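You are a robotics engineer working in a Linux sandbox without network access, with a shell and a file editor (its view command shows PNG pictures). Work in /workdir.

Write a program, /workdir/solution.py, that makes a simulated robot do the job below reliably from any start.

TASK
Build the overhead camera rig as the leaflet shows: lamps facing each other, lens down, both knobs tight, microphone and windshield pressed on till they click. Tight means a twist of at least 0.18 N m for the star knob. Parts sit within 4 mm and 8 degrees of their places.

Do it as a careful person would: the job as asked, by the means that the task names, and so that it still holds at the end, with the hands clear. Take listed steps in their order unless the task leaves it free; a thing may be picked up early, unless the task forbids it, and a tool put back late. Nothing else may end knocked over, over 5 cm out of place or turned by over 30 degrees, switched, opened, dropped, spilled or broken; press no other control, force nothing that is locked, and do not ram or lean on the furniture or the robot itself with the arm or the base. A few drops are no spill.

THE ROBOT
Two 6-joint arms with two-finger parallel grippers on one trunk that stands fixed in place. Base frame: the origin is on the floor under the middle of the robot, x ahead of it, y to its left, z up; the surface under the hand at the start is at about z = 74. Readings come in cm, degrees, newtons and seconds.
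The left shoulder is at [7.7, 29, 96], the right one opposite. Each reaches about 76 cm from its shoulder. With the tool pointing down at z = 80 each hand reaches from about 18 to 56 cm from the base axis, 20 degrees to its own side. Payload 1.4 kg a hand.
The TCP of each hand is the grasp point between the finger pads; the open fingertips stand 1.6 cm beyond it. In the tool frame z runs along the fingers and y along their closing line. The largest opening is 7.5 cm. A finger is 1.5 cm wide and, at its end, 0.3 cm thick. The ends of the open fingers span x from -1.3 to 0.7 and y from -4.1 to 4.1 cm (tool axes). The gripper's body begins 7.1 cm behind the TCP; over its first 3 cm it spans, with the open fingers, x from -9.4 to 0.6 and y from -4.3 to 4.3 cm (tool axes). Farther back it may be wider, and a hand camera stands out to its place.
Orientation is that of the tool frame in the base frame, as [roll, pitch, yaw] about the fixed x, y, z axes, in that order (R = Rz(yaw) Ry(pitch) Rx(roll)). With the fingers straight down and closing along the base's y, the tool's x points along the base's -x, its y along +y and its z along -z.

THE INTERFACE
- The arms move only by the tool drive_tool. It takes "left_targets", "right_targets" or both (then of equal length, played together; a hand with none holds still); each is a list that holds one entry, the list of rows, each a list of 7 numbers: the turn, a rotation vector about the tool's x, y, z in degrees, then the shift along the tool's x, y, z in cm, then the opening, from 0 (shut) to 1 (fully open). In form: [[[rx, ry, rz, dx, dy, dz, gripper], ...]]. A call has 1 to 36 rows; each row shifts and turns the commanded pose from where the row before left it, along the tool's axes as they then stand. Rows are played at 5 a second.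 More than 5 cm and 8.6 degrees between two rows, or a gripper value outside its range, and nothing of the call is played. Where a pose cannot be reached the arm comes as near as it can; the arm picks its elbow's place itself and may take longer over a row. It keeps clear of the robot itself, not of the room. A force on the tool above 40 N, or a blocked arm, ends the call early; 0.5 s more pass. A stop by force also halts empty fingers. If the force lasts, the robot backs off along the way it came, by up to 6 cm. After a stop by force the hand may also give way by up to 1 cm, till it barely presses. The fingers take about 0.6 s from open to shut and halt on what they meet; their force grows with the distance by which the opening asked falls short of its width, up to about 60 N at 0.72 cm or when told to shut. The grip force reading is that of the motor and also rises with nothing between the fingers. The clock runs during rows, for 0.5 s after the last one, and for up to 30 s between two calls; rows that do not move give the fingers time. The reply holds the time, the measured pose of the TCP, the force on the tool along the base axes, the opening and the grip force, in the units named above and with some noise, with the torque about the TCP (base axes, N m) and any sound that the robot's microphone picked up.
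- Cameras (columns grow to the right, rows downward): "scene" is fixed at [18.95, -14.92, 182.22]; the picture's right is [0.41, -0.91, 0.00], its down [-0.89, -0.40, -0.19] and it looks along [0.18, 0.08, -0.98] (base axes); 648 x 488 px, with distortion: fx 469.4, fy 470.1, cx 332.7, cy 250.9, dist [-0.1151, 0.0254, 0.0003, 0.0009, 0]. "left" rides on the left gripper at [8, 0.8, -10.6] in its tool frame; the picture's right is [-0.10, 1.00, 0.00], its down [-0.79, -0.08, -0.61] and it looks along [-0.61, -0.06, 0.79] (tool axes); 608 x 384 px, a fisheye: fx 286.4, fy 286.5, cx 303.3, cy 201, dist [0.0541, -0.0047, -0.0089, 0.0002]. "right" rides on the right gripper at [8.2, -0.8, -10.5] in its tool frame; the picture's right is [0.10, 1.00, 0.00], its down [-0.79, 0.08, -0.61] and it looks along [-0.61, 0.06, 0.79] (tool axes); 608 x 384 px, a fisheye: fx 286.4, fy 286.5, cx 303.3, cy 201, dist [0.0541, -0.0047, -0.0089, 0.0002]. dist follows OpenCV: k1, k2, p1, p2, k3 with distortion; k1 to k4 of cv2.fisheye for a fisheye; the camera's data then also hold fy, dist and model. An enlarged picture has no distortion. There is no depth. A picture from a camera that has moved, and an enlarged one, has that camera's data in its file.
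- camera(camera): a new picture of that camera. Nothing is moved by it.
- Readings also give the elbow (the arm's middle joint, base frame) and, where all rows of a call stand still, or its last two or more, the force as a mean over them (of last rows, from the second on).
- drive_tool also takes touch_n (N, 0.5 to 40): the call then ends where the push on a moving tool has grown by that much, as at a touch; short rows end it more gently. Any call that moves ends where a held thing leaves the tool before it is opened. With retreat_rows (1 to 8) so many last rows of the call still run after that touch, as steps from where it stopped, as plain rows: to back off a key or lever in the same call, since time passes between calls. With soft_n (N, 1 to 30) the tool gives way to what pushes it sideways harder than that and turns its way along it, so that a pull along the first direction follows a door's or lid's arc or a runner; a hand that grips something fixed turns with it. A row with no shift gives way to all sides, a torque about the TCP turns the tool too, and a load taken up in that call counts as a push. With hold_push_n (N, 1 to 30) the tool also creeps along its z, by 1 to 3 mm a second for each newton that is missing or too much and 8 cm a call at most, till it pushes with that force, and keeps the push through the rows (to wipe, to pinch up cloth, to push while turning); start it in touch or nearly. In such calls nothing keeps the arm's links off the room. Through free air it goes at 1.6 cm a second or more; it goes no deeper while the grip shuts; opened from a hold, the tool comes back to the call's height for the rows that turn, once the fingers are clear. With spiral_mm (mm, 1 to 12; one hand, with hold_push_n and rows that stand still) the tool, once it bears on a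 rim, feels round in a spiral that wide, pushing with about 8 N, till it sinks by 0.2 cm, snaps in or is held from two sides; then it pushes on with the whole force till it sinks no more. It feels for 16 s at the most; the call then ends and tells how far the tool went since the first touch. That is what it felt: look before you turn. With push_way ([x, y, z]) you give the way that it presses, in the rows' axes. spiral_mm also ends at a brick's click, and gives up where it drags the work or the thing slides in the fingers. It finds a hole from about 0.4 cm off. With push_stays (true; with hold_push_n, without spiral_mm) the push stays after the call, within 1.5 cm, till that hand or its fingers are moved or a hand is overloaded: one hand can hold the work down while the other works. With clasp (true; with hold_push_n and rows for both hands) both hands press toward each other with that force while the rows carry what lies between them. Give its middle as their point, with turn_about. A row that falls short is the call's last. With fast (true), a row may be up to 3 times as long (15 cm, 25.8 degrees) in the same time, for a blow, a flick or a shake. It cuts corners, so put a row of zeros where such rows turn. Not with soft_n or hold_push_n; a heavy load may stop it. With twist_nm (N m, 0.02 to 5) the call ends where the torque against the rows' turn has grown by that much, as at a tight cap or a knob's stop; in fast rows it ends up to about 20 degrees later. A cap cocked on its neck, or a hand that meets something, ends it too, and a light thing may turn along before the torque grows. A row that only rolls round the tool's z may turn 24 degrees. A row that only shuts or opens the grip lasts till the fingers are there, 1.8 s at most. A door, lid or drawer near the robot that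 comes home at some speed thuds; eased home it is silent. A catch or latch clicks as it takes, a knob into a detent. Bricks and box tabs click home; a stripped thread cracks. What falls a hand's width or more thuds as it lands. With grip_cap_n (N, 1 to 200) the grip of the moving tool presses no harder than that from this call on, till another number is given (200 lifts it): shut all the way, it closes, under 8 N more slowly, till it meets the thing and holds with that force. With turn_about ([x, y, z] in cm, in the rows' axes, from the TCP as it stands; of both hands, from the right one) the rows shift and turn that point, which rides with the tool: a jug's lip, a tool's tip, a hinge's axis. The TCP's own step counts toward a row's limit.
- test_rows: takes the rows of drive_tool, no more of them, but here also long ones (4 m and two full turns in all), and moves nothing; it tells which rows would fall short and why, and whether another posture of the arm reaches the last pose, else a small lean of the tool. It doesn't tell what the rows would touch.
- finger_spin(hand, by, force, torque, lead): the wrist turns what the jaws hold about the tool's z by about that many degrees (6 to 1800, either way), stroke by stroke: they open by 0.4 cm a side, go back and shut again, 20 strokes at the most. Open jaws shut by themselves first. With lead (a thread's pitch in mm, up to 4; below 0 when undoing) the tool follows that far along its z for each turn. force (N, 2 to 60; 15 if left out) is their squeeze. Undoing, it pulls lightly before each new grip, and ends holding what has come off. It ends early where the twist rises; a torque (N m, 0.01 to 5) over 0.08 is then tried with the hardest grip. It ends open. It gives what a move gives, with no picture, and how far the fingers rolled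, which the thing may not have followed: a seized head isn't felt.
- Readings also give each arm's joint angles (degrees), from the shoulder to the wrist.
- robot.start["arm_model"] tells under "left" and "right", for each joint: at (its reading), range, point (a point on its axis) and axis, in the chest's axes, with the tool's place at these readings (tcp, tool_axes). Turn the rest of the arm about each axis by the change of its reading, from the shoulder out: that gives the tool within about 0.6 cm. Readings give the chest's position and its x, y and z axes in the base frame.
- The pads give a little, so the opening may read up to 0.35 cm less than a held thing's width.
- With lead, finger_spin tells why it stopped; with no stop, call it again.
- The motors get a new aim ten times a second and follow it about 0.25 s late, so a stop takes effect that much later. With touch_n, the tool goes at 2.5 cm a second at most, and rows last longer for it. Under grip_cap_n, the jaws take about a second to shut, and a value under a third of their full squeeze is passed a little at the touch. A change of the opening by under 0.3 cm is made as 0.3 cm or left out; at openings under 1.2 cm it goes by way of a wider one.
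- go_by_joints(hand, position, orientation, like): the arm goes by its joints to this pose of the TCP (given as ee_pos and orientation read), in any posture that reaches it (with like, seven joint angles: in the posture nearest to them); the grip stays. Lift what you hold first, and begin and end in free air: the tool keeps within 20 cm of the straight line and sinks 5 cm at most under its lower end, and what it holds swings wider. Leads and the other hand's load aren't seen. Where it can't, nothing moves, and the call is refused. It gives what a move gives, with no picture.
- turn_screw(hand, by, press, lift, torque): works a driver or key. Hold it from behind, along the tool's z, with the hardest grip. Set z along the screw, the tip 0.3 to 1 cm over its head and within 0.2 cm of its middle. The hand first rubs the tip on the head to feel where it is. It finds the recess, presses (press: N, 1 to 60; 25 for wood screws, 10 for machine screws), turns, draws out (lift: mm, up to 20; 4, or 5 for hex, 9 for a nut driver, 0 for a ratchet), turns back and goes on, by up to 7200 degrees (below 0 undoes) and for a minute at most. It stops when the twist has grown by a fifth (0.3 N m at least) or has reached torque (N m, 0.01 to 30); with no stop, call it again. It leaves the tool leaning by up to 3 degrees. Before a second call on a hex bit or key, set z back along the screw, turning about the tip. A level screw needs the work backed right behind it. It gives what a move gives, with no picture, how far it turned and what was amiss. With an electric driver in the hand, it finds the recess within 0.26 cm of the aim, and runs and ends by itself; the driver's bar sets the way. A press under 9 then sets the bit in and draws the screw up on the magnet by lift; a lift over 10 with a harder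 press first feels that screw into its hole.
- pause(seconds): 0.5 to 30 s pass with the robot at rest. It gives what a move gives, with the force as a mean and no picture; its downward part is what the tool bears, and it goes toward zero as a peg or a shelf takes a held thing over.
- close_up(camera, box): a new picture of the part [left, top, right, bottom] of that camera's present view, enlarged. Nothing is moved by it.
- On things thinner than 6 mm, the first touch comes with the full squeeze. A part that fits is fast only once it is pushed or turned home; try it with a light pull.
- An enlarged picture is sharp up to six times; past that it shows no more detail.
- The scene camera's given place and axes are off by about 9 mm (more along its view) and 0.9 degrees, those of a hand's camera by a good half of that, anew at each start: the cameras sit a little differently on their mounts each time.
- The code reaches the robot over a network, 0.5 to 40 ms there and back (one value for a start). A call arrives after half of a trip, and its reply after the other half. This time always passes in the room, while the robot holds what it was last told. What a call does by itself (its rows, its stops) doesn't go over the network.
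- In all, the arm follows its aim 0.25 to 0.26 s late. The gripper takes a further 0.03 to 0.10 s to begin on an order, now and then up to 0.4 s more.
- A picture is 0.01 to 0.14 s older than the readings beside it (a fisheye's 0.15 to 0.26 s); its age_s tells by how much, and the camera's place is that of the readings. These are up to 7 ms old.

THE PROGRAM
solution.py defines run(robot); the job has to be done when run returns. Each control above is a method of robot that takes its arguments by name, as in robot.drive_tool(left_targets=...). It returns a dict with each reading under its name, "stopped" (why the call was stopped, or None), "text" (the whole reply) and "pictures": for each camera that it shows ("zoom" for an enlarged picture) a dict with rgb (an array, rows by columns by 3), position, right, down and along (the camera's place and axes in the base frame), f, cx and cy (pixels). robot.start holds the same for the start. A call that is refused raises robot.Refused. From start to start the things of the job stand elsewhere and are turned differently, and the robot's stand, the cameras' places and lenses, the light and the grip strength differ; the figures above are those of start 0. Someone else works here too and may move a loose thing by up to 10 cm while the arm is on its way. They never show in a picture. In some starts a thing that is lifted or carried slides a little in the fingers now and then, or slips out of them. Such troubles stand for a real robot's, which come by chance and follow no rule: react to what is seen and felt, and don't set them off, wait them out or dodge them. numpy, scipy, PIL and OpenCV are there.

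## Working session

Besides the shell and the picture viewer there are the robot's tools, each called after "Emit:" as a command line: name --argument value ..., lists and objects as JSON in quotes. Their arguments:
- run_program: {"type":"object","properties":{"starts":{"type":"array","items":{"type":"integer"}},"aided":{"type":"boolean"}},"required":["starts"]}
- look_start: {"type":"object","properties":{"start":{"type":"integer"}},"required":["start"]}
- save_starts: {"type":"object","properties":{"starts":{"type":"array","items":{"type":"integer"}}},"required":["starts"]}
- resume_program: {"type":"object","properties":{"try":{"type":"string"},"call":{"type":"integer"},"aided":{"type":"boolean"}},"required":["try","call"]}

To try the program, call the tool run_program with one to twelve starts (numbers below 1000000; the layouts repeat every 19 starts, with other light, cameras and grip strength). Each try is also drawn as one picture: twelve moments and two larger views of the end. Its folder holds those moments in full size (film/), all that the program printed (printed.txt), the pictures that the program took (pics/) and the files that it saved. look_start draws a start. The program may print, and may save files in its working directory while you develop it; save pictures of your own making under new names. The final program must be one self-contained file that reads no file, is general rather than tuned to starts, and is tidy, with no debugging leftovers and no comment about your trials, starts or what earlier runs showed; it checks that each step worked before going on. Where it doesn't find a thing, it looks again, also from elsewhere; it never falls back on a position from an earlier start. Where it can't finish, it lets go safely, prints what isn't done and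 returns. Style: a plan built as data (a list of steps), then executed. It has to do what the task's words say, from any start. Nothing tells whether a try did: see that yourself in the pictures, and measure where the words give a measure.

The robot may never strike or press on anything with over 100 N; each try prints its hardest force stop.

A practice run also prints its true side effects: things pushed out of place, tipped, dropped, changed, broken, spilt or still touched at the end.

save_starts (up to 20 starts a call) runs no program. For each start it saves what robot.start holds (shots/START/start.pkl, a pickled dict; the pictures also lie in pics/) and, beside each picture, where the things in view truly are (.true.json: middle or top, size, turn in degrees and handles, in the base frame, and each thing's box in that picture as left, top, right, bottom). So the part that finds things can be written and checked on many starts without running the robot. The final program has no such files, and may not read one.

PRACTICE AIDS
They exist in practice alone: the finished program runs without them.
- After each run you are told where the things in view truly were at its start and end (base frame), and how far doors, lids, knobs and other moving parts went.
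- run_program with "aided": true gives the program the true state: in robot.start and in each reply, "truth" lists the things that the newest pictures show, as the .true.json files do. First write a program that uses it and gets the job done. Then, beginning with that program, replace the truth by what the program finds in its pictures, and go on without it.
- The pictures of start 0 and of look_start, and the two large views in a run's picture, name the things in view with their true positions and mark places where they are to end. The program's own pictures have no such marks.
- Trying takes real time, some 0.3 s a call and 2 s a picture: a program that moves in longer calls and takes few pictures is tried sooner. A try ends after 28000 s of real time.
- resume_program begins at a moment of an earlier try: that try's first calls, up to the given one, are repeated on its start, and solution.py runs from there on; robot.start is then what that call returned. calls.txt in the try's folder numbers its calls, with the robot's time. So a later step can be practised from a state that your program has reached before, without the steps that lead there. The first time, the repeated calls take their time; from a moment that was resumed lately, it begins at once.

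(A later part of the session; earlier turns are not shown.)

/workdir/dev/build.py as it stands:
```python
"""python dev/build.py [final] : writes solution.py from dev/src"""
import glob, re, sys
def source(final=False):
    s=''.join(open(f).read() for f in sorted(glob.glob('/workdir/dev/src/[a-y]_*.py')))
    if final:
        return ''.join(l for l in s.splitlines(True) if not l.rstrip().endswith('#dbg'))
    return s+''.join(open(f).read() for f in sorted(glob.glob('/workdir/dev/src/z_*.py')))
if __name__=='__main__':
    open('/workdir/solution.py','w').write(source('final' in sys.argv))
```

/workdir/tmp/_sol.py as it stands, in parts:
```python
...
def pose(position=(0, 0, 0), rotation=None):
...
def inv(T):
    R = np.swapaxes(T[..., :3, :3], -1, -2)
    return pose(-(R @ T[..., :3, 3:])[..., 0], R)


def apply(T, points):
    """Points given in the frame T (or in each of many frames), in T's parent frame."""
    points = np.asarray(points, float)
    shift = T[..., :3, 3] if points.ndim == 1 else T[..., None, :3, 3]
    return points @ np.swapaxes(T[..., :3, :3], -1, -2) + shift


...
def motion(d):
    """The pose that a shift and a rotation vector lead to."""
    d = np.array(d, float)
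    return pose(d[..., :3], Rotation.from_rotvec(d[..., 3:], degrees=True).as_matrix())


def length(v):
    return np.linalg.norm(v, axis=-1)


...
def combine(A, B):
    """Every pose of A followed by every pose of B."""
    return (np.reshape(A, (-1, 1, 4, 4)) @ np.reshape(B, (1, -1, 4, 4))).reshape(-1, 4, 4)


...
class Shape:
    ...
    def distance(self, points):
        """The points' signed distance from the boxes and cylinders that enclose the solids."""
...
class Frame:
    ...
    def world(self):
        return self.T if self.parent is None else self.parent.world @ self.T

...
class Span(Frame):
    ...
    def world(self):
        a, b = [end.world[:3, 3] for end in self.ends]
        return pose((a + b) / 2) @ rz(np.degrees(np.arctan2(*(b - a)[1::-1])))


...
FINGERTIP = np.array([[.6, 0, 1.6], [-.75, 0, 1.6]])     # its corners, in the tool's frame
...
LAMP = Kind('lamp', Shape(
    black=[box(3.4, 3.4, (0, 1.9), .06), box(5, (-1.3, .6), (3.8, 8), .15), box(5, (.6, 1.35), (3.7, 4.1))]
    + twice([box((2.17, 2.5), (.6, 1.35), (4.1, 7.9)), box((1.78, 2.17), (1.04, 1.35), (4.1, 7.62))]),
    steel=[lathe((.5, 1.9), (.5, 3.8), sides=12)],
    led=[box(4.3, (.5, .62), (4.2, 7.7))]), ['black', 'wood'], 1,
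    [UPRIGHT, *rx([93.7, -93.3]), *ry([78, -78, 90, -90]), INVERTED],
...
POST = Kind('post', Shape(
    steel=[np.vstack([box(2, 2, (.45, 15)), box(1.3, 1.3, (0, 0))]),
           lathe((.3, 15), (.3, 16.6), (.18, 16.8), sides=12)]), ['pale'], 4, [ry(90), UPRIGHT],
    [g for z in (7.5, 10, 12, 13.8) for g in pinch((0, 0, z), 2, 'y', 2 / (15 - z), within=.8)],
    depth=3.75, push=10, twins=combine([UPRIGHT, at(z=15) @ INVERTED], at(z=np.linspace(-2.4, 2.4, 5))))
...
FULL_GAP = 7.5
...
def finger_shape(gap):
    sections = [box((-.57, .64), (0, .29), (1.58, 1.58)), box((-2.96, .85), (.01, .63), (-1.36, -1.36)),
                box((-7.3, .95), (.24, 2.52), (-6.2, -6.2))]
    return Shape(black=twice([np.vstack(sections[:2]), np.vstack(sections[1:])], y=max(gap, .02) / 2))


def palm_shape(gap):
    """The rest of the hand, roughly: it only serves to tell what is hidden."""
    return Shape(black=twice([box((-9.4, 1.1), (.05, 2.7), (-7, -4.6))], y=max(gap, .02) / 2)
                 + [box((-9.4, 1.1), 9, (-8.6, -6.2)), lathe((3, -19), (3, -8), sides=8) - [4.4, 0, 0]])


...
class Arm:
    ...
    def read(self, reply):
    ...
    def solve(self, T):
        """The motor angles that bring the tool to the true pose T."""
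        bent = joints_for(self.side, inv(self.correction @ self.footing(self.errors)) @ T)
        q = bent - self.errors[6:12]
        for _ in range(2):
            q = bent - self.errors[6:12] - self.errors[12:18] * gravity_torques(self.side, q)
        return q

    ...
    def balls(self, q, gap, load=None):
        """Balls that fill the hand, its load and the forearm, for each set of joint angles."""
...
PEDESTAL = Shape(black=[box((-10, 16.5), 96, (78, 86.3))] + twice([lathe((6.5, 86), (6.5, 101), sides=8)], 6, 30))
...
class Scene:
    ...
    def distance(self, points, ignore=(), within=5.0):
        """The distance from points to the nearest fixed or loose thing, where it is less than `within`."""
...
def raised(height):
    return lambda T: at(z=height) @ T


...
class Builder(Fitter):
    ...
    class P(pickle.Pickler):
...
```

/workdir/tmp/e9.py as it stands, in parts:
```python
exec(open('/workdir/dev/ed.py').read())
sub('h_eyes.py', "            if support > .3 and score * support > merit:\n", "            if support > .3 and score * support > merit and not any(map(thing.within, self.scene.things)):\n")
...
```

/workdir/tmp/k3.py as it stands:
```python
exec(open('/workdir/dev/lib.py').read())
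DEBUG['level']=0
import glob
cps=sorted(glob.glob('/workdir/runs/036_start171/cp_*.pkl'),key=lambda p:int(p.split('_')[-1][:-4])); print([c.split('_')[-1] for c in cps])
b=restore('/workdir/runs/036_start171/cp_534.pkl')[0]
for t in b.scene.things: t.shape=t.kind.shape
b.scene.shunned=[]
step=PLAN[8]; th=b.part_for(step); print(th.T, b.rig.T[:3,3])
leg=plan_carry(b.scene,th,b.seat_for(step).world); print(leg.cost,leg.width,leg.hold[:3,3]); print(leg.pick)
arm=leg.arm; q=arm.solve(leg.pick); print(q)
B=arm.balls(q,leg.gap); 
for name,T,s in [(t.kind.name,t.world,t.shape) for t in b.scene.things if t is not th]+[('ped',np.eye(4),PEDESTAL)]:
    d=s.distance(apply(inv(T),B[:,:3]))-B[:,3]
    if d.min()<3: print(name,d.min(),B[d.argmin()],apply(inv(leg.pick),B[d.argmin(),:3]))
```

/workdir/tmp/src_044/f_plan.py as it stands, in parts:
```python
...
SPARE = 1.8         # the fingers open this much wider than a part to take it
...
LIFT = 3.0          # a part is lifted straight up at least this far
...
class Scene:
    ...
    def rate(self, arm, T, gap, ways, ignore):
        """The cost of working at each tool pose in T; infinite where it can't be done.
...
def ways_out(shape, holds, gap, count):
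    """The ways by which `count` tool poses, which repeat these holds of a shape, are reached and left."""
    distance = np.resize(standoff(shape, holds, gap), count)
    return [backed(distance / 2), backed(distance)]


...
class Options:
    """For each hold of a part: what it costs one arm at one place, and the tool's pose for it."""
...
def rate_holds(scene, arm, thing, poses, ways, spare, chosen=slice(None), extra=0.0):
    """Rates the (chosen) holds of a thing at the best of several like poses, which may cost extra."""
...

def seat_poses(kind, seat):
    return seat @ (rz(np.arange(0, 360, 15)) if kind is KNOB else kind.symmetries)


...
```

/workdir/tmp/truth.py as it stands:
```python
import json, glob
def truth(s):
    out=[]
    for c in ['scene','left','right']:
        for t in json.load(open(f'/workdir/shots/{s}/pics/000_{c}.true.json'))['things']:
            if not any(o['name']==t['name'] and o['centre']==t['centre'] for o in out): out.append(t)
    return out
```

```bash
cd /workdir && export OMP_NUM_THREADS=1 && cat >> tmp/k3.py <<'E'
F=finger_shape(leg.gap); P=apply(inv(th.T)@leg.pick,F.corners); P=P[P[:,2]<1.2]; print(P.round(2), th.shape.distance(P).round(2))
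for up in (0,.5,1,2,3,4):
    B=arm.balls(arm.solve(raised(up)(leg.pick)),leg.gap); d=PEDESTAL.distance(B[:,:3])-B[:,3]; print(up,d.min().round(2))
print(arm.errors[:6], [ (t.kind.name,t.world[:3,3]) for t in b.scene.things if t.kind in (POST,LAMP)])
print(apply(leg.pick,palm_shape(leg.gap).corners)[:,0].min(), apply(leg.pick,F.corners)[:,0].min())
E
python tmp/k3.py | tail -22; python dev/truth.py 0 2>/dev/null | head -3
```

```text
 [-1.19 -4.6   0.43]
 [-1.19 -4.6   0.43]
 [-0.12 -3.98  0.59]
 [-0.12 -3.98  0.59]
 [-0.04 -4.26  0.59]
 [-0.04 -4.26  0.59]
 [-3.36  2.67  0.64]
 [-3.36  2.67  0.64]
 [-3.44  2.95  0.65]
 [-3.44  2.95  0.65]
 [-2.2   3.01  0.8 ]
 [-2.2   3.01  0.8 ]
 [-2.29  3.29  0.81]
 [-2.29  3.29  0.81]] [ 1.57  1.57  1.85  1.85  1.23  1.23  1.51  1.51 -0.08 -0.08  0.2   0.2   0.26  0.26  0.54  0.54]
0 0.39
0.5 0.39
1 0.39
2 0.39
3 0.39
4 0.39
[-0.67 -0.2   0.18 -0.07 -0.33 -0.58] [('post', array([42.03,  1.15, 75.59])), ('post', array([ 41.31, -24.83,  75.63])), ('lamp', array([34.61,  0.38, 75.65])), ('lamp', array([ 33.93, -23.64,  75.69]))]
16.828835893083866 17.16623870297353
```

```bash
cd /workdir && export OMP_NUM_THREADS=1 && grep -n "rate_holds" dev/src/*.py; sed -n '/^def pose/,/^def nearest_pose/p' dev/src/a_geom.py | head -90; cat dev/dry.py; (python dev/dry.py "range(0,10)" > tmp/dry_a0.txt &  python dev/dry.py "range(10,19)" > tmp/dry_b0.txt; wait); cat tmp/dry_a0.txt tmp/dry_b0.txt | cut -c1-200
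```

```text
dev/src/f_plan.py:137:def rate_holds(scene, arm, thing, poses, ways, spare, chosen=slice(None), extra=0.0):
dev/src/f_plan.py:156:    return rate_holds(scene, arm, thing, poses, [raised(LIFT)], spare, extra=extra)
dev/src/f_plan.py:169:    return rate_holds(scene, arm, thing, seat_poses(thing.kind, seat), seat_ways(thing.kind, seat), RELEASE)
dev/src/f_plan.py:274:                righting = {arm: rate_holds(scene, arm, thing, usual, [raised(LIFT)], RELEASE).cost + hold_cost + 6
def pose(position=(0, 0, 0), rotation=None):
    position = np.asarray(position, float)
    T = np.tile(np.eye(4), position.shape[:-1] + (1, 1))
    T[..., :3, 3] = position
    if rotation is not None:
        T[..., :3, :3] = rotation
    return T


def at(x=0, y=0, z=0):
    return pose(np.stack(np.broadcast_arrays(x, y, z), -1))


def turn(axis, angle):
    angle = np.radians(angle)
    T = np.tile(np.eye(4), np.shape(angle) + (1, 1))
    i, j = (axis + 1) % 3, (axis + 2) % 3
    T[..., i, i] = T[..., j, j] = np.cos(angle)
    T[..., j, i] = np.sin(angle)
    T[..., i, j] = -np.sin(angle)
    return T


def rx(angle):
    return turn(0, angle)


def ry(angle):
    return turn(1, angle)


def rz(angle):
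    return turn(2, angle)


def inv(T):
    R = np.swapaxes(T[..., :3, :3], -1, -2)
    return pose(-(R @ T[..., :3, 3:])[..., 0], R)


def apply(T, points):
    """Points given in the frame T (or in each of many frames), in T's parent frame."""
    points = np.asarray(points, float)
    shift = T[..., :3, 3] if points.ndim == 1 else T[..., None, :3, 3]
    return points @ np.swapaxes(T[..., :3, :3], -1, -2) + shift


def delta(A, B):
    """The shift and the rotation vector that lead from A to B, in A's axes."""
    D = inv(A) @ B
    return np.concatenate([D[..., :3, 3], Rotation.from_matrix(D[..., :3, :3]).as_rotvec(degrees=True)], -1)


def motion(d):
    """The pose that a shift and a rotation vector lead to."""
    d = np.array(d, float)
    return pose(d[..., :3], Rotation.from_rotvec(d[..., 3:], degrees=True).as_matrix())


def length(v):
    return np.linalg.norm(v, axis=-1)


def unit(v):
    return v / (length(v)[..., None] + 1e-12)


def angle_between(a, b):
    return np.degrees(np.arccos(np.clip((unit(a) * unit(b)).sum(-1), -1, 1)))


def nearest_pose(poses, T):
exec(open('/workdir/dev/lib.py').read())
DEBUG['level']=0
HAVE={int(p.split('_')[-1][:-4])%19:p for p in glob.glob('/workdir/tmp/stock_*.pkl')}
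def builder(s):
    if s in HAVE:
        b=restore(HAVE[s])
    else:
        b=Builder.__new__(Builder); b.arms=[Arm(n,start(s)) for n in ('left','right')]; b.scene=Scene(b.arms); b.built={}; b.letdowns=[]
        b.scene.things=true_things(s); b.rig=b.all_of(BASE)[0]
        for t in b.scene.things:
            if t.kind is not BASE: t.stance=on_table
            if t.kind in BLOCK_OF: t.attach(b.all_of(BLOCK_OF[t.kind])[0]); t.stance=in_slot
        xy=grid(*FLOOR_PLAN); h=np.zeros(xy.shape[:2]); leaf=[t for t in truth(s) if t['name']=='leaflet']
        if leaf:
            c=leaf[0]['centre']; d=xy[...,0]-(c[0]-9.5); h=np.where((d>0)&(abs(xy[...,1]-c[1])<22),np.minimum(1.5+2.1*d,35),0)
        h[xy[...,1]>b.rig.T[1,3]+51]=10
        b.scene.furnish(h,(h==0)&(xy[...,0]>17.5)&(xy[...,1]>b.rig.T[1,3]-52)); b.leaf=bool(leaf)
    for t in b.scene.things: t.shape=t.kind.shape
    b.begun={}; b.scene.shunned=[]
    for a in b.arms: a.q=PARK; a.correct(a.bent_pose())
    return b
def plan(b,thing,step,direct=True):
    with b.foresee(step): seat=b.seat_for(step).world
    return plan_carry(b.scene,thing,seat,lambda:b.foresee(step),direct),seat
def way(b,arm,T):
    g=PARK if T is None else arm.solve(T); t=time.time()
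    try: p,m=plan_path(b.scene,arm,g); r='' if m==MARGIN else f'~{m}'
    except Mishap: r=f'[NOWAY {b.scene.clearance(arm,np.array([arm.q,g]),arm.gap,load=arm.held)}]'
    arm.q=g; arm.correct(arm.bent_pose()); b.t+=time.time()-t
    return r
def carry(b,thing,leg,seat):
    arm=leg.arm; arm.gap=min(7.5,leg.gap); b.scene.other(arm).q=ASIDE; arm.q=PARK
    r=way(b,arm,backed(standoff(thing.shape,leg.hold,arm.gap))(leg.pick))
    arm.q=arm.solve(raised(3+(thing.stance is in_slot))(leg.pick)); arm.correct(arm.bent_pose()); arm.gap=leg.width
    arm.held,thing.parent,thing.T=thing,arm.tool,inv(leg.hold); k=thing.kind
    if leg.stopover is None: P=b.best_pose(arm,seat_poses(k,seat),seat_ways(k,seat)); h=k.depth+2.5
    else: P=b.best_pose(arm,combine(leg.stopover,k.symmetries),[raised(3)]); h=3
    r+=','+way(b,arm,raised(h)(P)@leg.hold)
    arm.held,thing.parent,thing.T=None,None,P; arm.gap=min(7.5,leg.width+1.15)
    arm.q=arm.solve(backed(standoff(thing.shape,leg.hold,arm.gap))(P@leg.hold)); arm.correct(arm.bent_pose())
    r+=','+way(b,arm,None)
    return '' if r==',,' else '('+r+')'
def dry(s):
    b=builder(s); out=[]; b.t=0; t0=time.time()
    for step in PLAN:
        for later,thing in b.shut_in(step):
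            leg,_=plan(b,thing,later,False); out.append(f'<{later.name} {leg.cost:.0f}>')
            if leg.arm: thing.T,thing.parent,thing.stance=leg.stopover,None,on_table
        thing=b.part_for(step); txt=''
        for k in range(3):
            leg,seat=plan(b,thing,step); txt+=f'{leg.cost:.0f}'+(leg.arm.name[0] if leg.arm else '')
            if leg.arm: txt+=carry(b,thing,leg,seat)
            if leg.stopover is None: break
            thing.T,thing.parent,thing.stance=leg.stopover,None,on_table
        out.append(txt if leg.arm else f'!!{step.name}{txt}{thing.middle[:2].round()}')
        thing.T,thing.parent,thing.stance=seat,None,in_place; b.built[step.name]=thing
    print(s,'*' if s in HAVE else ' ' if b.leaf else '?',' '.join(out),f'({time.time()-t0:.0f}s, paths {b.t:.0f}s)',flush=True)
if __name__=='__main__' and len(sys.argv)>1:
    for s in eval(sys.argv[1]): dry(s)
0 * 13r8r 10r4r 2r 1l 3r 3r 4r 3l 10r 5r 4l 3r 8l4r (25s, paths 4s)
1 * 4r 9r4r 2r 2l 3r 4r 6r 2l 4r 5r 5l 4r 4l (20s, paths 5s)
2 * 10r5r 4r 2r 2r 3r 4r 13l7r 3l 5r 4r 5l 5r 4r (22s, paths 5s)
3 * 5r 10r4r 1r 3l 3r 4r 4l 3l 5l 6l 6r 6r 4l (19s, paths 3s)
4 * 10r5r 5r 3r 3l 3r 3r 3r 2l 5r 10l4r 10l4l 3r 4l (22s, paths 4s)
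5 * 17r4r 9r4l 3r 2l 3r 4r 3l 2l 4l 5r 4l 8r4r 4l (21s, paths 4s)
6 * 11r5r 4r 1r 2r 3r 3r 4r 3l 5r 4r 4r 4r 7l3r (21s, paths 4s)
7 * 10r5r 5r 4r 5l2l 3r 3r 4r 3l 5r 5r 4l 3r 5r (20s, paths 5s)
8 * 11r5r 5r 2r 2l 2r 3r 4r 3l 4r 5r 5l 4r 6l (19s, paths 3s)
9 * 5r 4r 7r2r 2l 3r 4r 6l 2l 5r 11l4r 7l 8r4r 4l (21s, paths 5s)
10 * 10r5r 13r4r 1r 3l 3r 3r 5r 3l 4r 4r 5l 4r 4r (23s, paths 4s)
11 * 11r5r 9r4r 2r 3l 3r 4r 5l 3l 6r 11l4r 5l 4r 7l4r (19s, paths 4s)
12 * 10r5r 8r 2r 2r 3r 3r 3r 3l 4r 4r 5r 3r 6l (20s, paths 3s)
13 * 9r 4r 4r 2l 3r 4r 4r 2l 5r 5r 5l 4r 4r (20s, paths 4s)
14 * 10r5r 9r4r 2r 2r 8r 8r 4l 3l 4r 4r 5l 4r 6l (21s, paths 4s)
15 * 11r5r 4r 2r 2l 4r 4r 4r 2l 5l 5l 6l 5r 5r (21s, paths 4s)
16 * 6r 9r4r 3r 3l 4r 4r 4l 3l 5r 9r 4l 4r(,~1.6,) 4l (24s, paths 6s)
17 * 12r5r 14r4r 9r2r 2l 3r 4r 5r 3l <right knob 13> 5r 4r 5l 4r 5l (25s, paths 4s)
18 * 8r 18r4r 9r2r 3r 3r 4r 4r 3l 16r 5r 6l 6r 7l4r (20s, paths 3s)
```

```bash
cd /workdir && export OMP_NUM_THREADS=1 && python - <<'E'
exec(open('/workdir/dev/ed.py').read())
s=open('/workdir/dev/src/f_plan.py').read()
a,b=s.index('def rate_holds('),s.index('def seat_poses(')
s=s[:a]+'''def rate_holds(scene, arm, thing, poses, ways, spare, offsets=np.zeros((1, 6))):
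    """Rates the holds of a thing at the best of several like poses, and of the offsets that the open fingers allow."""
    G, width, _ = thing.kind.holds
    plain = combine(poses, G)
    pads, widths = pose(apply(plain, [0, 0, 1])), np.resize(width, len(plain))
    T, gaps = pads @ motion(offsets)[:, None] @ inv(pads) @ plain, np.minimum(widths + spare, FULL_GAP)
    off = inv(plain) @ T
    room = gaps * off[..., 1, 1] - 2 * np.abs(apply(off, FINGERTIP)[..., 1]).max(-1) - widths
    cost = np.where(room > .35 * (gaps - widths), length(offsets * (5, 5, 5, .3, .3, .25))[:, None], np.inf).ravel()
    ways = ways + ways_out(thing.shape, G, width + spare, len(cost))
    cost += scene.rate(arm, T.reshape(-1, 4, 4), np.resize(gaps, len(cost)), ways, [thing])
    cost, T = cost.reshape(-1, len(G)), T.reshape(-1, len(G), 4, 4)
    return Options(cost.min(0), T[cost.argmin(0), np.arange(len(G))])


def rate_picks(scene, arm, thing, askew=0, spare=SPARE):
    """Rates the holds of a thing where it lies. Each number `askew` adds other ways to be a little off them."""
    limits = (.2, .2, .4, 3, 3, 11 * spare) if thing.parent is None else (0, 0, .2, 5, 5, 5)
    offsets = np.random.default_rng(askew).uniform((-1, -1, 0, -1, -1, -1), 1, (20 if askew else 0, 6)) * limits
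    if thing.flat:
        offsets[:, 2:5] = 0
    poses, offsets = thing.world @ thing.kind.symmetries, np.vstack([np.zeros(6), offsets])
    options = rate_holds(scene, arm, thing, poses, [raised(LIFT)], spare, offsets)
    return replace(options, cost=options.cost + 2 * (spare < SPARE))


'''+s[b:]
open('/workdir/dev/src/f_plan.py','w').write(s)
E
(python dev/dry.py "range(0,10)" > tmp/dry_a.txt &  python dev/dry.py "range(10,19)" > tmp/dry_b.txt; wait); diff <(cat tmp/dry_[ab]0.txt | sed 's/([0-9]*s, p.*//') <(cat tmp/dry_[ab].txt| sed 's/([0-9]*s, p.*//'); python dev/drops.py 24 'right knob' 'cross bar' & python dev/drops.py 20 camera 'right post'; wait
```

```text
1c1
< 0 * 13r8r 10r4r 2r 1l 3r 3r 4r 3l 10r 5r 4l 3r 8l4r 
---
> 0 * 13r8r 10r4r 2r 1l 3r 3r 4r 3l 10r(,~1.6,) 5r 4l 3r 8l4r 
camera 20 of 20 27s r1[60. 11.] 32^ 5 | r1[35. 23.] 32^ 7 3 | r1[43. 38.] 32^ 5 | r1[48. 21.] 32^ 5 | r2[63. 11.] 17^ 5
right post 19 of 20 9s r0[ 55. -16.] 17^ 6 | r0[71. -5.] inf
right knob 21 of 24 66s r1[39. 13.] 34^ 4 | r2[40. -1.] 55^ 5 | r4[52. -4.] 26^ 5 | r1[ 54. -10.] 36^ 4 | r5[71. 10.] inf | r1[64.  1.] 38^ 9 4 | r4[59. -7.] 27^ 9 4 | r5[63. -9.] inf | r1[56. -8.] 34^ 4 | r3[39. -3.] inf | r4[38. 21.] 31^ 9 4
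cross bar 20 of 24 20s r1[29. -3.] inf | r1[ 25. -10.] inf | r1[25. -3.] 28^ 4 | r1[28. -5.] inf | r1[ 32. -20.] inf
```

```bash
cd /workdir && python dev/build.py && ls dev/*.txt
```

```text
dev/resume.txt
```

Emit:
run_program --starts '[399,400,401,402,403,404,405,406,407,408,409,417]'

```text
start 399: the program ran to its end; ended at 1283 s after 924 calls; force stops 0; side effects: none; picture: runs/050_start399/film.png
truly, at the start (base frame, cm): square post middle [57.0, 11.4, 83.0], turned -84.0 degrees; video lamp middle [32.7, 11.2, 78.0], turned 32.0 degrees; orange filter middle [48.1, -40.7, 77.5], turned -82.0 degrees; square post middle [57.7, 4.8, 83.0], turned -84.0 degrees; video lamp middle [56.9, -16.0, 78.0], turned 56.0 degrees; blue filter middle [47.2, -34.2, 77.5], turned -82.0 degrees; cross bar middle [23.4, -6.0, 74.5], turned -83.0 degrees; camera cradle middle [25.1, -43.1, 75.2], turned 150.0 degrees; little camera middle [23.2, 28.0, 75.9], turned -18.0 degrees; star knob middle [41.3, 12.7, 75.0], turned 179.0 degrees; star knob middle [56.0, -3.4, 75.0], turned 31.0 degrees; microphone middle [55.0, -40.6, 75.1], turned -25.0 degrees; windshield middle [25.3, -28.1, 75.5], turned -116.0 degrees; rig base middle [41.5, -11.0, 76.7], turned -90.0 degrees; post block middle [57.4, 8.1, 75.4], turned -84.0 degrees; filter block middle [47.8, -37.4, 75.1], turned -82.0 degrees
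truly, at the end (base frame, cm): square post middle [43.3, 2.0, 84.0], turned -91.0 degrees; video lamp middle [35.9, 1.0, 79.6], turned 0.0 degrees; orange filter middle [35.9, 0.2, 82.6], turned 0.0 degrees; square post middle [43.3, -24.0, 84.0], turned -2.0 degrees; video lamp middle [35.9, -23.0, 79.6], turned 180.0 degrees; blue filter middle [35.9, -22.2, 82.6], turned 0.0 degrees; cross bar middle [43.3, -10.9, 91.1], turned -90.0 degrees; camera cradle middle [43.4, -10.9, 91.8], turned 90.0 degrees; little camera middle [43.3, -10.9, 92.9], turned -90.0 degrees; star knob middle [43.3, 2.0, 92.6], turned -171.0 degrees; star knob middle [43.3, -24.0, 92.6], turned -115.0 degrees; microphone middle [48.1, -18.0, 78.6], turned -114.0 degrees; windshield middle [48.1, -18.0, 81.3], turned -102.0 degrees; white candle middle [48.0, 45.8, 78.7], turned -90.0 degrees; filter block middle [47.7, -37.4, 75.1], turned -83.0 degrees; red candle middle [48.0, 49.4, 78.7], turned -90.0 degrees
The rig is built.

start 400: the program ran to its end; ended at 1412 s after 1030 calls; force stops 0; side effects: none; picture: runs/050_start400/film.png
truly, at the start (base frame, cm): square post middle [46.8, 28.6, 83.0], turned -80.0 degrees; video lamp middle [30.0, 10.1, 78.0], turned 59.0 degrees; orange filter middle [52.2, -36.5, 77.5], turned -99.0 degrees; square post middle [48.0, 22.1, 83.0], turned -80.0 degrees; video lamp middle [35.8, -33.8, 78.0], turned 171.0 degrees; blue filter middle [53.3, -30.0, 77.5], turned -99.0 degrees; cross bar middle [28.8, -11.7, 74.5], turned 107.0 degrees; camera cradle middle [62.0, -26.1, 75.2], turned -170.0 degrees; little camera middle [60.5, 16.8, 75.9], turned 9.0 degrees; star knob middle [32.8, 25.3, 75.0],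 turned 110.0 degrees; star knob middle [35.7, 31.7, 75.0], turned -144.0 degrees; microphone middle [28.7, -34.7, 75.1], turned 74.0 degrees; windshield middle [42.6, -36.6, 75.5], turned -9.0 degrees; rig base middle [46.5, -6.0, 76.7], turned -90.0 degrees; post block middle [47.4, 25.3, 75.4], turned -80.0 degrees; filter block middle [52.9, -33.2, 75.1], turned -99.0 degrees
truly, at the end (base frame, cm): square post middle [48.3, 7.0, 84.0], turned -91.0 degrees; video lamp middle [40.9, 6.0, 79.6], turned 1.0 degrees; orange filter middle [40.9, 5.2, 82.7], turned 1.0 degrees; square post middle [48.3, -19.0, 84.0], turned -2.0 degrees; video lamp middle [40.9, -18.0, 79.6], turned 180.0 degrees; blue filter middle [40.9, -17.2, 82.6], turned 179.0 degrees; cross bar middle [48.3, -6.0, 91.1], turned -90.0 degrees; camera cradle middle [48.3, -6.0, 91.8], turned -90.0 degrees; little camera middle [48.4, -6.1, 92.9], turned -90.0 degrees; star knob middle [48.3, -19.0, 92.6], turned 34.0 degrees; star knob middle [48.3, 7.0, 92.6], turned -95.0 degrees; microphone middle [53.1, -13.0, 78.6], turned -119.0 degrees; windshield middle [53.1, -13.0, 81.3], turned -136.0 degrees; post block middle [47.1, 25.0, 75.4], turned -81.0 degrees; filter block middle [52.9, -33.3, 75.1], turned -98.0 degrees; white candle middle [53.0, 50.8, 78.7], turned -90.0 degrees
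orange filter: the orange filter is no longer where it was
The rig is built.

start 401: the program ran to its end; ended at 1572 s after 1146 calls; force stops 0; side effects: none; picture: runs/050_start401/film.png
truly, at the start (base frame, cm): square post middle [65.5, 6.1, 83.0], turned -103.0 degrees; video lamp middle [35.7, 9.7, 78.0], turned 73.0 degrees; orange filter middle [58.4, -50.2, 77.5], turned -59.0 degrees; square post middle [64.0, -0.3, 83.0], turned -103.0 degrees; video lamp middle [46.1, -61.4, 78.0], turned 79.0 degrees; blue filter middle [55.0, -44.6, 77.5], turned -59.0 degrees; cross bar middle [32.8, -22.0, 74.5], turned 87.0 degrees; camera cradle middle [35.1, -59.1, 75.2], turned 109.0 degrees; little camera middle [36.7, 21.1, 75.9], turned -10.0 degrees; star knob middle [62.5, 13.9, 75.0], turned 118.0 degrees; star knob middle [41.3, 0.7, 75.0], turned 154.0 degrees; microphone middle [37.5, -44.2, 75.1], turned -113.0 degrees; windshield middle [45.8, -53.0, 75.5], turned 123.0 degrees; rig base middle [46.5, -21.0, 76.7], turned -90.0 degrees; filter block middle [56.8, -47.3, 75.1], turned -59.0 degrees; post block middle [64.8, 2.9, 75.4], turned -103.0 degrees
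truly, at the end (base frame, cm): square post middle [48.3, -8.0, 84.0], turned 178.0 degrees; video lamp middle [40.9, -9.0, 79.6], turned -1.0 degrees; orange filter middle [40.9, -9.8, 82.6], turned -1.0 degrees; square post middle [48.3, -34.0, 84.0], turned 179.0 degrees; video lamp middle [40.9, -33.0, 79.6], turned -179.0 degrees; blue filter middle [40.9, -32.2, 82.6], turned 1.0 degrees; cross bar middle [48.3, -21.0, 91.1], turned -90.0 degrees; camera cradle middle [48.4, -21.0, 91.8], turned 91.0 degrees; little camera middle [48.3, -21.0, 92.9], turned -90.0 degrees; star knob middle [48.3, -8.0, 92.6], turned 72.0 degrees; star knob middle [48.3, -34.0, 92.6], turned 70.0 degrees; microphone middle [53.1, -28.0, 78.6], turned -121.0 degrees; windshield middle [53.1, -28.0, 81.3], turned 111.0 degrees; white candle middle [53.0, 35.8, 78.7], turned -90.0 degrees; red candle middle [53.0, 39.4, 78.7], turned -90.0 degrees; cork candle holder middle [35.0, 51.5, 75.4], turned -90.0 degrees
The rig is built.

start 402: the program ran to its end; ended at 1707 s after 1235 calls; force stops 0; side effects: none; picture: runs/050_start402/film.png
truly, at the start (base frame, cm): square post middle [60.2, 26.3, 83.0], turned -111.0 degrees; video lamp middle [40.0, 25.1, 78.0], turned -140.0 degrees; orange filter middle [56.5, -29.3, 77.5], turned -72.0 degrees; square post middle [57.9, 20.2, 83.0], turned -111.0 degrees; video lamp middle [35.8, -33.3, 78.0], turned 31.0 degrees; blue filter middle [54.5, -23.0, 77.5], turned -72.0 degrees; cross bar middle [30.7, -3.3, 74.5], turned -88.0 degrees; camera cradle middle [38.9, -25.7, 75.2], turned -169.0 degrees; little camera middle [54.9, 36.0, 75.9], turned 44.0 degrees; star knob middle [30.2, 28.4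, 75.0], turned -80.0 degrees; star knob middle [47.1, 26.9, 75.0], turned -112.0 degrees; microphone middle [59.5, -10.8, 75.1], turned 148.0 degrees; windshield middle [56.6, -39.6, 75.5], turned -92.0 degrees; rig base middle [46.5, -1.0, 76.7], turned -90.0 degrees; filter block middle [55.7, -26.1, 75.1], turned -72.0 degrees; post block middle [59.1, 23.3, 75.4], turned -111.0 degrees
truly, at the end (base frame, cm): square post middle [48.3, 12.0, 84.0], turned -91.0 degrees; video lamp middle [40.9, 11.0, 79.6], turned 0.0 degrees; orange filter middle [40.9, 10.2, 82.6], turned 0.0 degrees; square post middle [48.3, -14.0, 84.0], turned 179.0 degrees; video lamp middle [40.9, -13.0, 79.6], turned -179.0 degrees; blue filter middle [40.9, -12.2, 82.6], turned -178.0 degrees; cross bar middle [48.3, -0.9, 91.1], turned -90.0 degrees; camera cradle middle [48.3, -1.0, 91.8], turned 90.0 degrees; little camera middle [48.3, -1.0, 92.9], turned 90.0 degrees; star knob middle [48.3, 12.0, 92.6], turned -133.0 degrees; star knob middle [48.3, -14.0, 92.6], turned -122.0 degrees; microphone middle [53.1, -8.0, 78.6], turned 140.0 degrees; windshield middle [53.1, -8.0, 81.3], turned -135.0 degrees; filter block middle [55.4, -26.2, 75.1], turned -72.0 degrees; white candle middle [53.0, 55.8, 78.7], turned -90.0 degrees; post block middle [58.7, 23.4, 75.4], turned -113.0 degrees
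right knob: the star knob has shifted
The rig is built.

start 403: the program ran to its end; ended at 1343 s after 998 calls; force stops 0; side effects: none; picture: runs/050_start403/film.png
truly, at the start (base frame, cm): square post middle [41.7, 22.3, 83.0], turned -94.0 degrees; video lamp middle [56.6, 3.5, 78.0], turned 111.0 degrees; orange filter middle [38.7, -35.3, 77.5], turned -86.0 degrees; square post middle [41.2, 15.7, 83.0], turned -94.0 degrees; video lamp middle [23.4, -33.5, 78.0], turned 137.0 degrees; blue filter middle [38.3, -28.7, 77.5], turned -86.0 degrees; cross bar middle [27.2, 10.4, 74.5], turned 88.0 degrees; camera cradle middle [56.4, -35.0, 75.2], turned -20.0 degrees; little camera middle [53.1, 20.7, 75.9], turned -87.0 degrees; star knob middle [24.7, 35.8, 75.0], turned -148.0 degrees; star knob middle [54.8, 11.1, 75.0], turned 33.0 degrees; microphone middle [43.0, -46.2, 75.1], turned -18.0 degrees; windshield middle [38.7, -52.9, 75.5], turned 2.0 degrees; post block middle [41.4, 19.0, 75.4], turned -94.0 degrees; rig base middle [41.5, -6.0, 76.7], turned -90.0 degrees; filter block middle [38.6, -32.0, 75.1], turned -86.0 degrees
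truly, at the end (base frame, cm): square post middle [43.3, 7.0, 84.0], turned -92.0 degrees; video lamp middle [35.9, 6.0, 79.6], turned -1.0 degrees; orange filter middle [35.9, 5.2, 82.6], turned 0.0 degrees; square post middle [43.3, -19.0, 84.0], turned -92.0 degrees; video lamp middle [35.9, -18.0, 79.6], turned -179.0 degrees; blue filter middle [35.9, -17.2, 82.6], turned 1.0 degrees; cross bar middle [43.3, -6.0, 91.1], turned 90.0 degrees; camera cradle middle [43.3, -6.0, 91.8], turned 88.0 degrees; little camera middle [43.2, -6.0, 92.9], turned -92.0 degrees; star knob middle [43.3, 7.0, 92.6], turned -157.0 degrees; star knob middle [43.3, -19.0, 92.6], turned -139.0 degrees; microphone middle [48.1, -13.0, 78.6], turned -72.0 degrees; windshield middle [48.1, -13.0, 81.3], turned -116.0 degrees; filter block middle [38.3, -32.0, 75.1], turned -86.0 degrees; post block middle [41.2, 19.0, 75.4], turned -94.0 degrees; white candle middle [48.0, 50.8, 78.7], turned -90.0 degrees
The rig is built.

start 404: the program ran to its end; ended at 1279 s after 953 calls; force stops 0; side effects: none; picture: runs/050_start404/film.png
truly, at the start (base frame, cm): square post middle [45.6, 36.6, 83.0], turned -72.0 degrees; video lamp middle [35.3, 37.8, 78.0], turned 88.0 degrees; orange filter middle [49.1, -26.3, 77.5], turned -119.0 degrees; square post middle [47.6, 30.4, 83.0], turned -72.0 degrees; video lamp middle [47.6, -34.4, 78.0], turned -146.0 degrees; blue filter middle [52.3, -20.6, 77.5], turned -119.0 degrees; cross bar middle [25.9, -7.6, 74.5], turned -86.0 degrees; camera cradle middle [27.4, -34.0, 75.2], turned 123.0 degrees; little camera middle [32.3, 27.7, 75.9], turned -84.0 degrees; star knob middle [32.7, 51.6, 75.0],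 turned -44.0 degrees; star knob middle [54.8, -7.2, 75.0], turned 73.0 degrees; microphone middle [60.7, -1.6, 75.1], turned -88.0 degrees; windshield middle [54.3, -13.2, 75.5], turned -10.0 degrees; post block middle [46.6, 33.5, 75.4], turned -72.0 degrees; filter block middle [50.8, -23.5, 75.1], turned -119.0 degrees; white candle middle [48.0, 60.8, 78.7], turned -90.0 degrees
truly, at the end (base frame, cm): square post middle [43.3, 17.0, 84.0], turned -91.0 degrees; video lamp middle [35.9, 16.0, 79.6], turned -2.0 degrees; orange filter middle [35.9, 15.2, 82.6], turned 177.0 degrees; square post middle [43.3, -9.0, 84.0], turned 179.0 degrees; video lamp middle [35.9, -8.0, 79.6], turned 180.0 degrees; blue filter middle [35.9, -7.2, 82.6], turned 180.0 degrees; cross bar middle [43.3, 4.0, 91.1], turned -90.0 degrees; camera cradle middle [43.2, 4.0, 91.8], turned 90.0 degrees; little camera middle [43.2, 4.1, 92.9], turned -90.0 degrees; star knob middle [43.3, 17.0, 92.6], turned -12.0 degrees; star knob middle [43.3, -9.0, 92.6], turned -2.0 degrees; microphone middle [48.1, -3.0, 78.6], turned 139.0 degrees; windshield middle [48.1, -3.0, 81.3], turned 54.0 degrees; post block middle [46.2, 33.4, 75.4], turned -72.0 degrees; filter block middle [50.9, -23.6, 75.1], turned -118.0 degrees; white candle middle [48.0, 60.8, 78.7], turned -90.0 degrees
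The rig is built.

start 405: the program ran to its end; ended at 1459 s after 1037 calls; force stops 0; side effects: none; picture: runs/050_start405/film.png
truly, at the start (base frame, cm): square post middle [54.9, 15.1, 83.0], turned -105.0 degrees; video lamp middle [33.7, 6.9, 78.0], turned 51.0 degrees; orange filter middle [53.2, -44.1, 77.5], turned -98.0 degrees; square post middle [53.2, 8.8, 83.0], turned -105.0 degrees; video lamp middle [34.1, -37.2, 78.0], turned -128.0 degrees; blue filter middle [54.2, -37.6, 77.5], turned -98.0 degrees; cross bar middle [32.7, -16.8, 74.5], turned -86.0 degrees; camera cradle middle [34.3, -49.3, 75.2], turned 127.0 degrees; little camera middle [41.3, 28.1, 75.9], turned -75.0 degrees; star knob middle [31.0, 14.5, 75.0], turned 35.0 degrees; star knob middle [40.5, 5.5, 75.0], turned -168.0 degrees; microphone middle [52.5, -54.9, 75.1], turned 34.0 degrees; windshield middle [43.0, -36.6, 75.5], turned -96.0 degrees; post block middle [54.0, 12.0, 75.4], turned -105.0 degrees; rig base middle [46.5, -16.0, 76.7], turned -90.0 degrees; filter block middle [53.9, -40.9, 75.1], turned -98.0 degrees
truly, at the end (base frame, cm): square post middle [48.3, -3.0, 84.0], turned -91.0 degrees; video lamp middle [40.9, -4.0, 79.6], turned 1.0 degrees; orange filter middle [40.9, -4.8, 82.6], turned -178.0 degrees; square post middle [48.3, -29.0, 84.0], turned 179.0 degrees; video lamp middle [40.9, -28.0, 79.6], turned -180.0 degrees; blue filter middle [40.9, -27.2, 82.6], turned -179.0 degrees; cross bar middle [48.4, -16.0, 91.1], turned 90.0 degrees; camera cradle middle [48.4, -16.0, 91.8], turned 90.0 degrees; little camera middle [48.4, -15.9, 92.9], turned -89.0 degrees; star knob middle [48.3, -3.0, 92.6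], turned -67.0 degrees; star knob middle [48.3, -29.0, 92.6], turned 135.0 degrees; microphone middle [53.1, -23.0, 78.6], turned 131.0 degrees; windshield middle [53.1, -23.0, 81.3], turned -112.0 degrees; white candle middle [53.0, 40.8, 78.7], turned -90.0 degrees; red candle middle [53.0, 44.4, 78.7], turned -90.0 degrees; red candle middle [53.0, 48.0, 78.7], turned -90.0 degrees
windshield: the windshield is no longer where it was
The rig is built.

start 406: the program ran to its end; ended at 1461 s after 1077 calls; force stops 0; side effects: none; picture: runs/050_start406/film.png
truly, at the start (base frame, cm): square post middle [51.3, 17.9, 83.0], turned -99.0 degrees; video lamp middle [39.0, 20.7, 78.0], turned -152.0 degrees; orange filter middle [50.0, -38.9, 77.5], turned -90.0 degrees; square post middle [50.3, 11.4, 83.0], turned -99.0 degrees; video lamp middle [59.1, -14.4, 78.0], turned -99.0 degrees; blue filter middle [49.9, -32.3, 77.5], turned -90.0 degrees; cross bar middle [25.5, -9.8, 74.5], turned -100.0 degrees; camera cradle middle [25.1, -34.8, 75.2], turned 122.0 degrees; little camera middle [27.7, 29.0, 75.9], turned -168.0 degrees; star knob middle [50.2, 26.4, 75.0], turned -58.0 degrees; star knob middle [59.8, 3.6, 75.0], turned -135.0 degrees; microphone middle [33.9, -34.0, 75.1], turned -167.0 degrees; windshield middle [35.7, -43.3, 75.5], turned 105.0 degrees; rig base middle [41.5, -11.0, 76.7], turned -90.0 degrees; post block middle [50.8, 14.6, 75.4], turned -99.0 degrees; filter block middle [50.1, -35.6, 75.1], turned -90.0 degrees
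truly, at the end (base frame, cm): square post middle [43.3, 2.0, 84.0], turned -91.0 degrees; video lamp middle [35.9, 1.0, 79.6], turned -1.0 degrees; orange filter middle [35.9, 0.2, 82.6], turned 0.0 degrees; square post middle [43.3, -24.0, 84.0], turned -91.0 degrees; video lamp middle [35.9, -23.0, 79.6], turned 180.0 degrees; blue filter middle [35.9, -22.2, 82.6], turned 180.0 degrees; cross bar middle [43.2, -11.0, 91.1], turned 90.0 degrees; camera cradle middle [43.2, -10.9, 91.8], turned 91.0 degrees; little camera middle [43.3, -10.9, 92.9], turned 91.0 degrees; star knob middle [43.3, 2.0, 92.6], turned -36.0 degrees; star knob middle [43.3, -24.0, 92.6], turned 153.0 degrees; microphone middle [48.1, -18.0, 78.6], turned 122.0 degrees; windshield middle [48.1, -18.0, 81.3], turned 131.0 degrees; white candle middle [48.0, 45.8, 78.7], turned -90.0 degrees; red candle middle [48.0, 49.4, 78.7], turned -90.0 degrees; filter block middle [49.8, -35.6, 75.1], turned -89.0 degrees
The rig is built.

start 407: the program ran to its end; ended at 1548 s after 1140 calls; force stops 0; side effects: none; picture: runs/050_start407/film.png
truly, at the start (base frame, cm): square post middle [48.2, 22.4, 83.0], turned -80.0 degrees; video lamp middle [34.0, 10.4, 78.0], turned 3.0 degrees; orange filter middle [49.3, -42.8, 77.5], turned -97.0 degrees; square post middle [49.3, 15.9, 83.0], turned -80.0 degrees; video lamp middle [56.8, -36.2, 78.0], turned -74.0 degrees; blue filter middle [50.1, -36.2, 77.5], turned -97.0 degrees; cross bar middle [30.7, -13.9, 74.5], turned 86.0 degrees; camera cradle middle [40.7, -34.7, 75.2], turned -133.0 degrees; little camera middle [73.0, 16.9, 75.9], turned 51.0 degrees; star knob middle [34.6, 36.2, 75.0], turned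 -85.0 degrees; star knob middle [38.1, 20.8, 75.0], turned 3.0 degrees; microphone middle [59.7, -15.8, 75.1], turned -113.0 degrees; windshield middle [41.1, -49.2, 75.5], turned 62.0 degrees; post block middle [48.8, 19.2, 75.4], turned -80.0 degrees; rig base middle [46.5, -11.0, 76.7], turned -90.0 degrees; white candle middle [53.0, 45.8, 78.7], turned -90.0 degrees
truly, at the end (base frame, cm): square post middle [48.3, 2.1, 84.0], turned -91.0 degrees; video lamp middle [40.9, 1.0, 79.6], turned 0.0 degrees; orange filter middle [40.9, 0.2, 82.6], turned 1.0 degrees; square post middle [48.3, -24.0, 84.0], turned -1.0 degrees; video lamp middle [40.9, -23.0, 79.6], turned -179.0 degrees; blue filter middle [40.9, -22.2, 82.6], turned 2.0 degrees; cross bar middle [48.2, -11.0, 91.1], turned -90.0 degrees; camera cradle middle [48.3, -10.9, 91.8], turned -90.0 degrees; little camera middle [48.3, -10.9, 92.9], turned -89.0 degrees; star knob middle [48.3, 2.1, 92.6], turned 121.0 degrees; star knob middle [48.3, -24.0, 92.6], turned -69.0 degrees; microphone middle [53.1, -18.0, 78.6], turned 137.0 degrees; windshield middle [53.1, -18.0, 81.3], turned 126.0 degrees; filter block middle [50.0, -39.6, 75.1], turned -96.0 degrees; white candle middle [53.0, 45.8, 78.7], turned -90.0 degrees; post block middle [48.5, 19.2, 75.4], turned -79.0 degrees
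camera: the camera does not go home
camera: the camera does not go home
camera: there is no free way for the arm
The rig is built.

start 408: the program ran to its end; ended at 1450 s after 1039 calls; force stops 0; side effects: none; picture: runs/050_start408/film.png
truly, at the start (base frame, cm): square post middle [45.4, 33.5, 83.0], turned -97.0 degrees; video lamp middle [37.1, 42.4, 78.0], turned 86.0 degrees; orange filter middle [39.7, -28.7, 77.5], turned -124.0 degrees; square post middle [44.5, 27.0, 83.0], turned -97.0 degrees; video lamp middle [61.6, 0.1, 78.0], turned -11.0 degrees; blue filter middle [43.3, -23.2, 77.5], turned -124.0 degrees; cross bar middle [30.1, 15.7, 74.5], turned -89.0 degrees; camera cradle middle [30.7, -40.4, 75.2], turned -142.0 degrees; little camera middle [53.6, 29.1, 75.9], turned 81.0 degrees; star knob middle [62.2, 10.7, 75.0], turned 121.0 degrees; star knob middle [31.2, 35.2, 75.0], turned 8.0 degrees; microphone middle [30.8, -24.8, 75.1], turned 142.0 degrees; windshield middle [61.9, -8.7, 75.5], turned 176.0 degrees; post block middle [44.9, 30.2, 75.4], turned -97.0 degrees; filter block middle [41.6, -26.0, 75.1], turned -124.0 degrees; rig base middle [46.5, -1.0, 76.7], turned -90.0 degrees
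truly, at the end (base frame, cm): square post middle [48.3, 12.0, 84.0], turned -91.0 degrees; video lamp middle [40.9, 11.0, 79.6], turned 0.0 degrees; orange filter middle [40.9, 10.2, 82.6], turned -180.0 degrees; square post middle [48.3, -14.0, 84.0], turned 179.0 degrees; video lamp middle [40.9, -13.0, 79.6], turned -180.0 degrees; blue filter middle [40.9, -12.2, 82.6], turned -178.0 degrees; cross bar middle [48.3, -1.0, 91.1], turned -90.0 degrees; camera cradle middle [48.2, -1.0, 91.8], turned -91.0 degrees; little camera middle [48.2, -1.1, 92.9], turned 89.0 degrees; star knob middle [48.3, -14.0, 92.6], turned -50.0 degrees; star knob middle [48.3, 12.0, 92.6], turned 25.0 degrees; microphone middle [53.1, -8.0, 78.6], turned -119.0 degrees; windshield middle [53.1, -8.0, 81.3], turned -74.0 degrees; filter block middle [41.6, -26.1, 75.1], turned -124.0 degrees; post block middle [44.7, 30.2, 75.4], turned -98.0 degrees; white candle middle [53.0, 55.8, 78.7], turned -90.0 degrees
camera: the arm was stopped: stopped in row 5 (left hand): the held thing left the tool; the commanded pose is now the measured one
The rig is built.

start 409: the program ran to its end; ended at 1510 s after 1122 calls; force stops 0; side effects: none; picture: runs/050_start409/film.png
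truly, at the start (base frame, cm): square post middle [52.2, 23.6, 83.0], turned -102.0 degrees; video lamp middle [34.8, 33.6, 78.0], turned -102.0 degrees; orange filter middle [53.3, -40.6, 77.5], turned -84.0 degrees; square post middle [50.9, 17.1, 83.0], turned -102.0 degrees; video lamp middle [41.1, -38.0, 78.0], turned -169.0 degrees; blue filter middle [52.6, -34.0, 77.5], turned -84.0 degrees; cross bar middle [29.1, -20.9, 74.5], turned -90.0 degrees; camera cradle middle [41.4, -47.9, 75.2], turned -163.0 degrees; little camera middle [29.9, 21.6, 75.9], turned 156.0 degrees; star knob middle [31.9, 2.4, 75.0], turned 177.0 degrees; star knob middle [38.4, 13.4, 75.0], turned -111.0 degrees; microphone middle [62.0, -42.4, 75.1], turned 160.0 degrees; windshield middle [34.3, -39.8, 75.5], turned 173.0 degrees; rig base middle [46.5, -11.0, 76.7], turned -90.0 degrees; post block middle [51.6, 20.3, 75.4], turned -102.0 degrees; filter block middle [53.1, -37.3, 75.1], turned -84.0 degrees
truly, at the end (base frame, cm): square post middle [48.3, 2.0, 84.0], turned -91.0 degrees; video lamp middle [40.9, 1.0, 79.6], turned 0.0 degrees; orange filter middle [40.9, 0.2, 82.6], turned 0.0 degrees; square post middle [48.3, -24.0, 84.0], turned -92.0 degrees; video lamp middle [40.9, -23.0, 79.6], turned -180.0 degrees; blue filter middle [40.9, -22.2, 82.6], turned 0.0 degrees; cross bar middle [48.4, -11.0, 91.1], turned 90.0 degrees; camera cradle middle [48.4, -10.9, 91.8], turned 91.0 degrees; little camera middle [48.5, -10.9, 92.9], turned 91.0 degrees; star knob middle [48.3, -24.0, 92.6], turned 29.0 degrees; star knob middle [48.3, 2.0, 92.6], turned -140.0 degrees; microphone middle [53.1, -18.0, 78.6], turned -56.0 degrees; windshield middle [53.1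, -18.0, 81.3], turned -126.0 degrees; white candle middle [53.0, 45.8, 78.7], turned -90.0 degrees; filter block middle [52.9, -37.3, 75.1], turned -85.0 degrees; red candle middle [53.0, 49.4, 78.7], turned -90.0 degrees
cross bar: the cross bar does not sit right
The rig is built.

start 417: the program ran to its end; ended at 1822 s after 1279 calls; force stops 0; side effects: none; picture: runs/050_start417/film.png
truly, at the start (base frame, cm): square post middle [54.6, 17.7, 83.0], turned -70.0 degrees; video lamp middle [36.4, 17.4, 78.0], turned -2.0 degrees; orange filter middle [54.4, -38.8, 77.5], turned -101.0 degrees; square post middle [56.8, 11.5, 83.0], turned -70.0 degrees; video lamp middle [71.3, -18.3, 78.0], turned -33.0 degrees; blue filter middle [55.7, -32.3, 77.5], turned -101.0 degrees; cross bar middle [42.3, -4.6, 74.5], turned -93.0 degrees; camera cradle middle [51.7, -47.7, 75.2], turned -84.0 degrees; little camera middle [53.0, 34.2, 75.9], turned -77.0 degrees; star knob middle [47.7, 24.9, 75.0], turned 85.0 degrees; star knob middle [47.3, 19.4, 75.0], turned -96.0 degrees; microphone middle [43.2, -34.6, 75.1], turned -78.0 degrees; windshield middle [70.4, -28.8, 75.5], turned -34.0 degrees; cork candle holder middle [45.0, 61.5, 75.4], turned -90.0 degrees; rig base middle [56.5, -11.0, 76.7], turned -90.0 degrees; cork candle holder middle [53.0, 61.5, 75.4], turned -90.0 degrees
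truly, at the end (base frame, cm): square post middle [58.3, 2.0, 84.0], turned -92.0 degrees; video lamp middle [50.9, 1.0, 79.6], turned 0.0 degrees; orange filter middle [50.9, 0.2, 82.6], turned -179.0 degrees; square post middle [58.3, -24.0, 84.0], turned -91.0 degrees; video lamp middle [50.9, -23.0, 79.6], turned -179.0 degrees; blue filter middle [50.9, -22.2, 82.6], turned -178.0 degrees; cross bar middle [58.3, -11.0, 91.1], turned -90.0 degrees; camera cradle middle [58.3, -11.1, 91.8], turned -89.0 degrees; little camera middle [58.3, -11.1, 92.9], turned 91.0 degrees; star knob middle [58.3, 2.0, 92.6], turned 35.0 degrees; star knob middle [58.3, -24.0, 92.6], turned -117.0 degrees; microphone middle [63.1, -18.0, 78.6], turned -135.0 degrees; windshield middle [63.1, -18.0, 81.3], turned -155.0 degrees; filter block middle [55.0, -35.5, 75.1], turned -102.0 degrees; post block middle [55.3, 14.4, 75.4], turned -72.0 degrees; white candle middle [63.0, 45.8, 78.7], turned -90.0 degrees
right lamp: the arm was stopped: stopped in row 5 (right hand): the held thing left the tool; the commanded pose is now the measured one
The rig is built.
```

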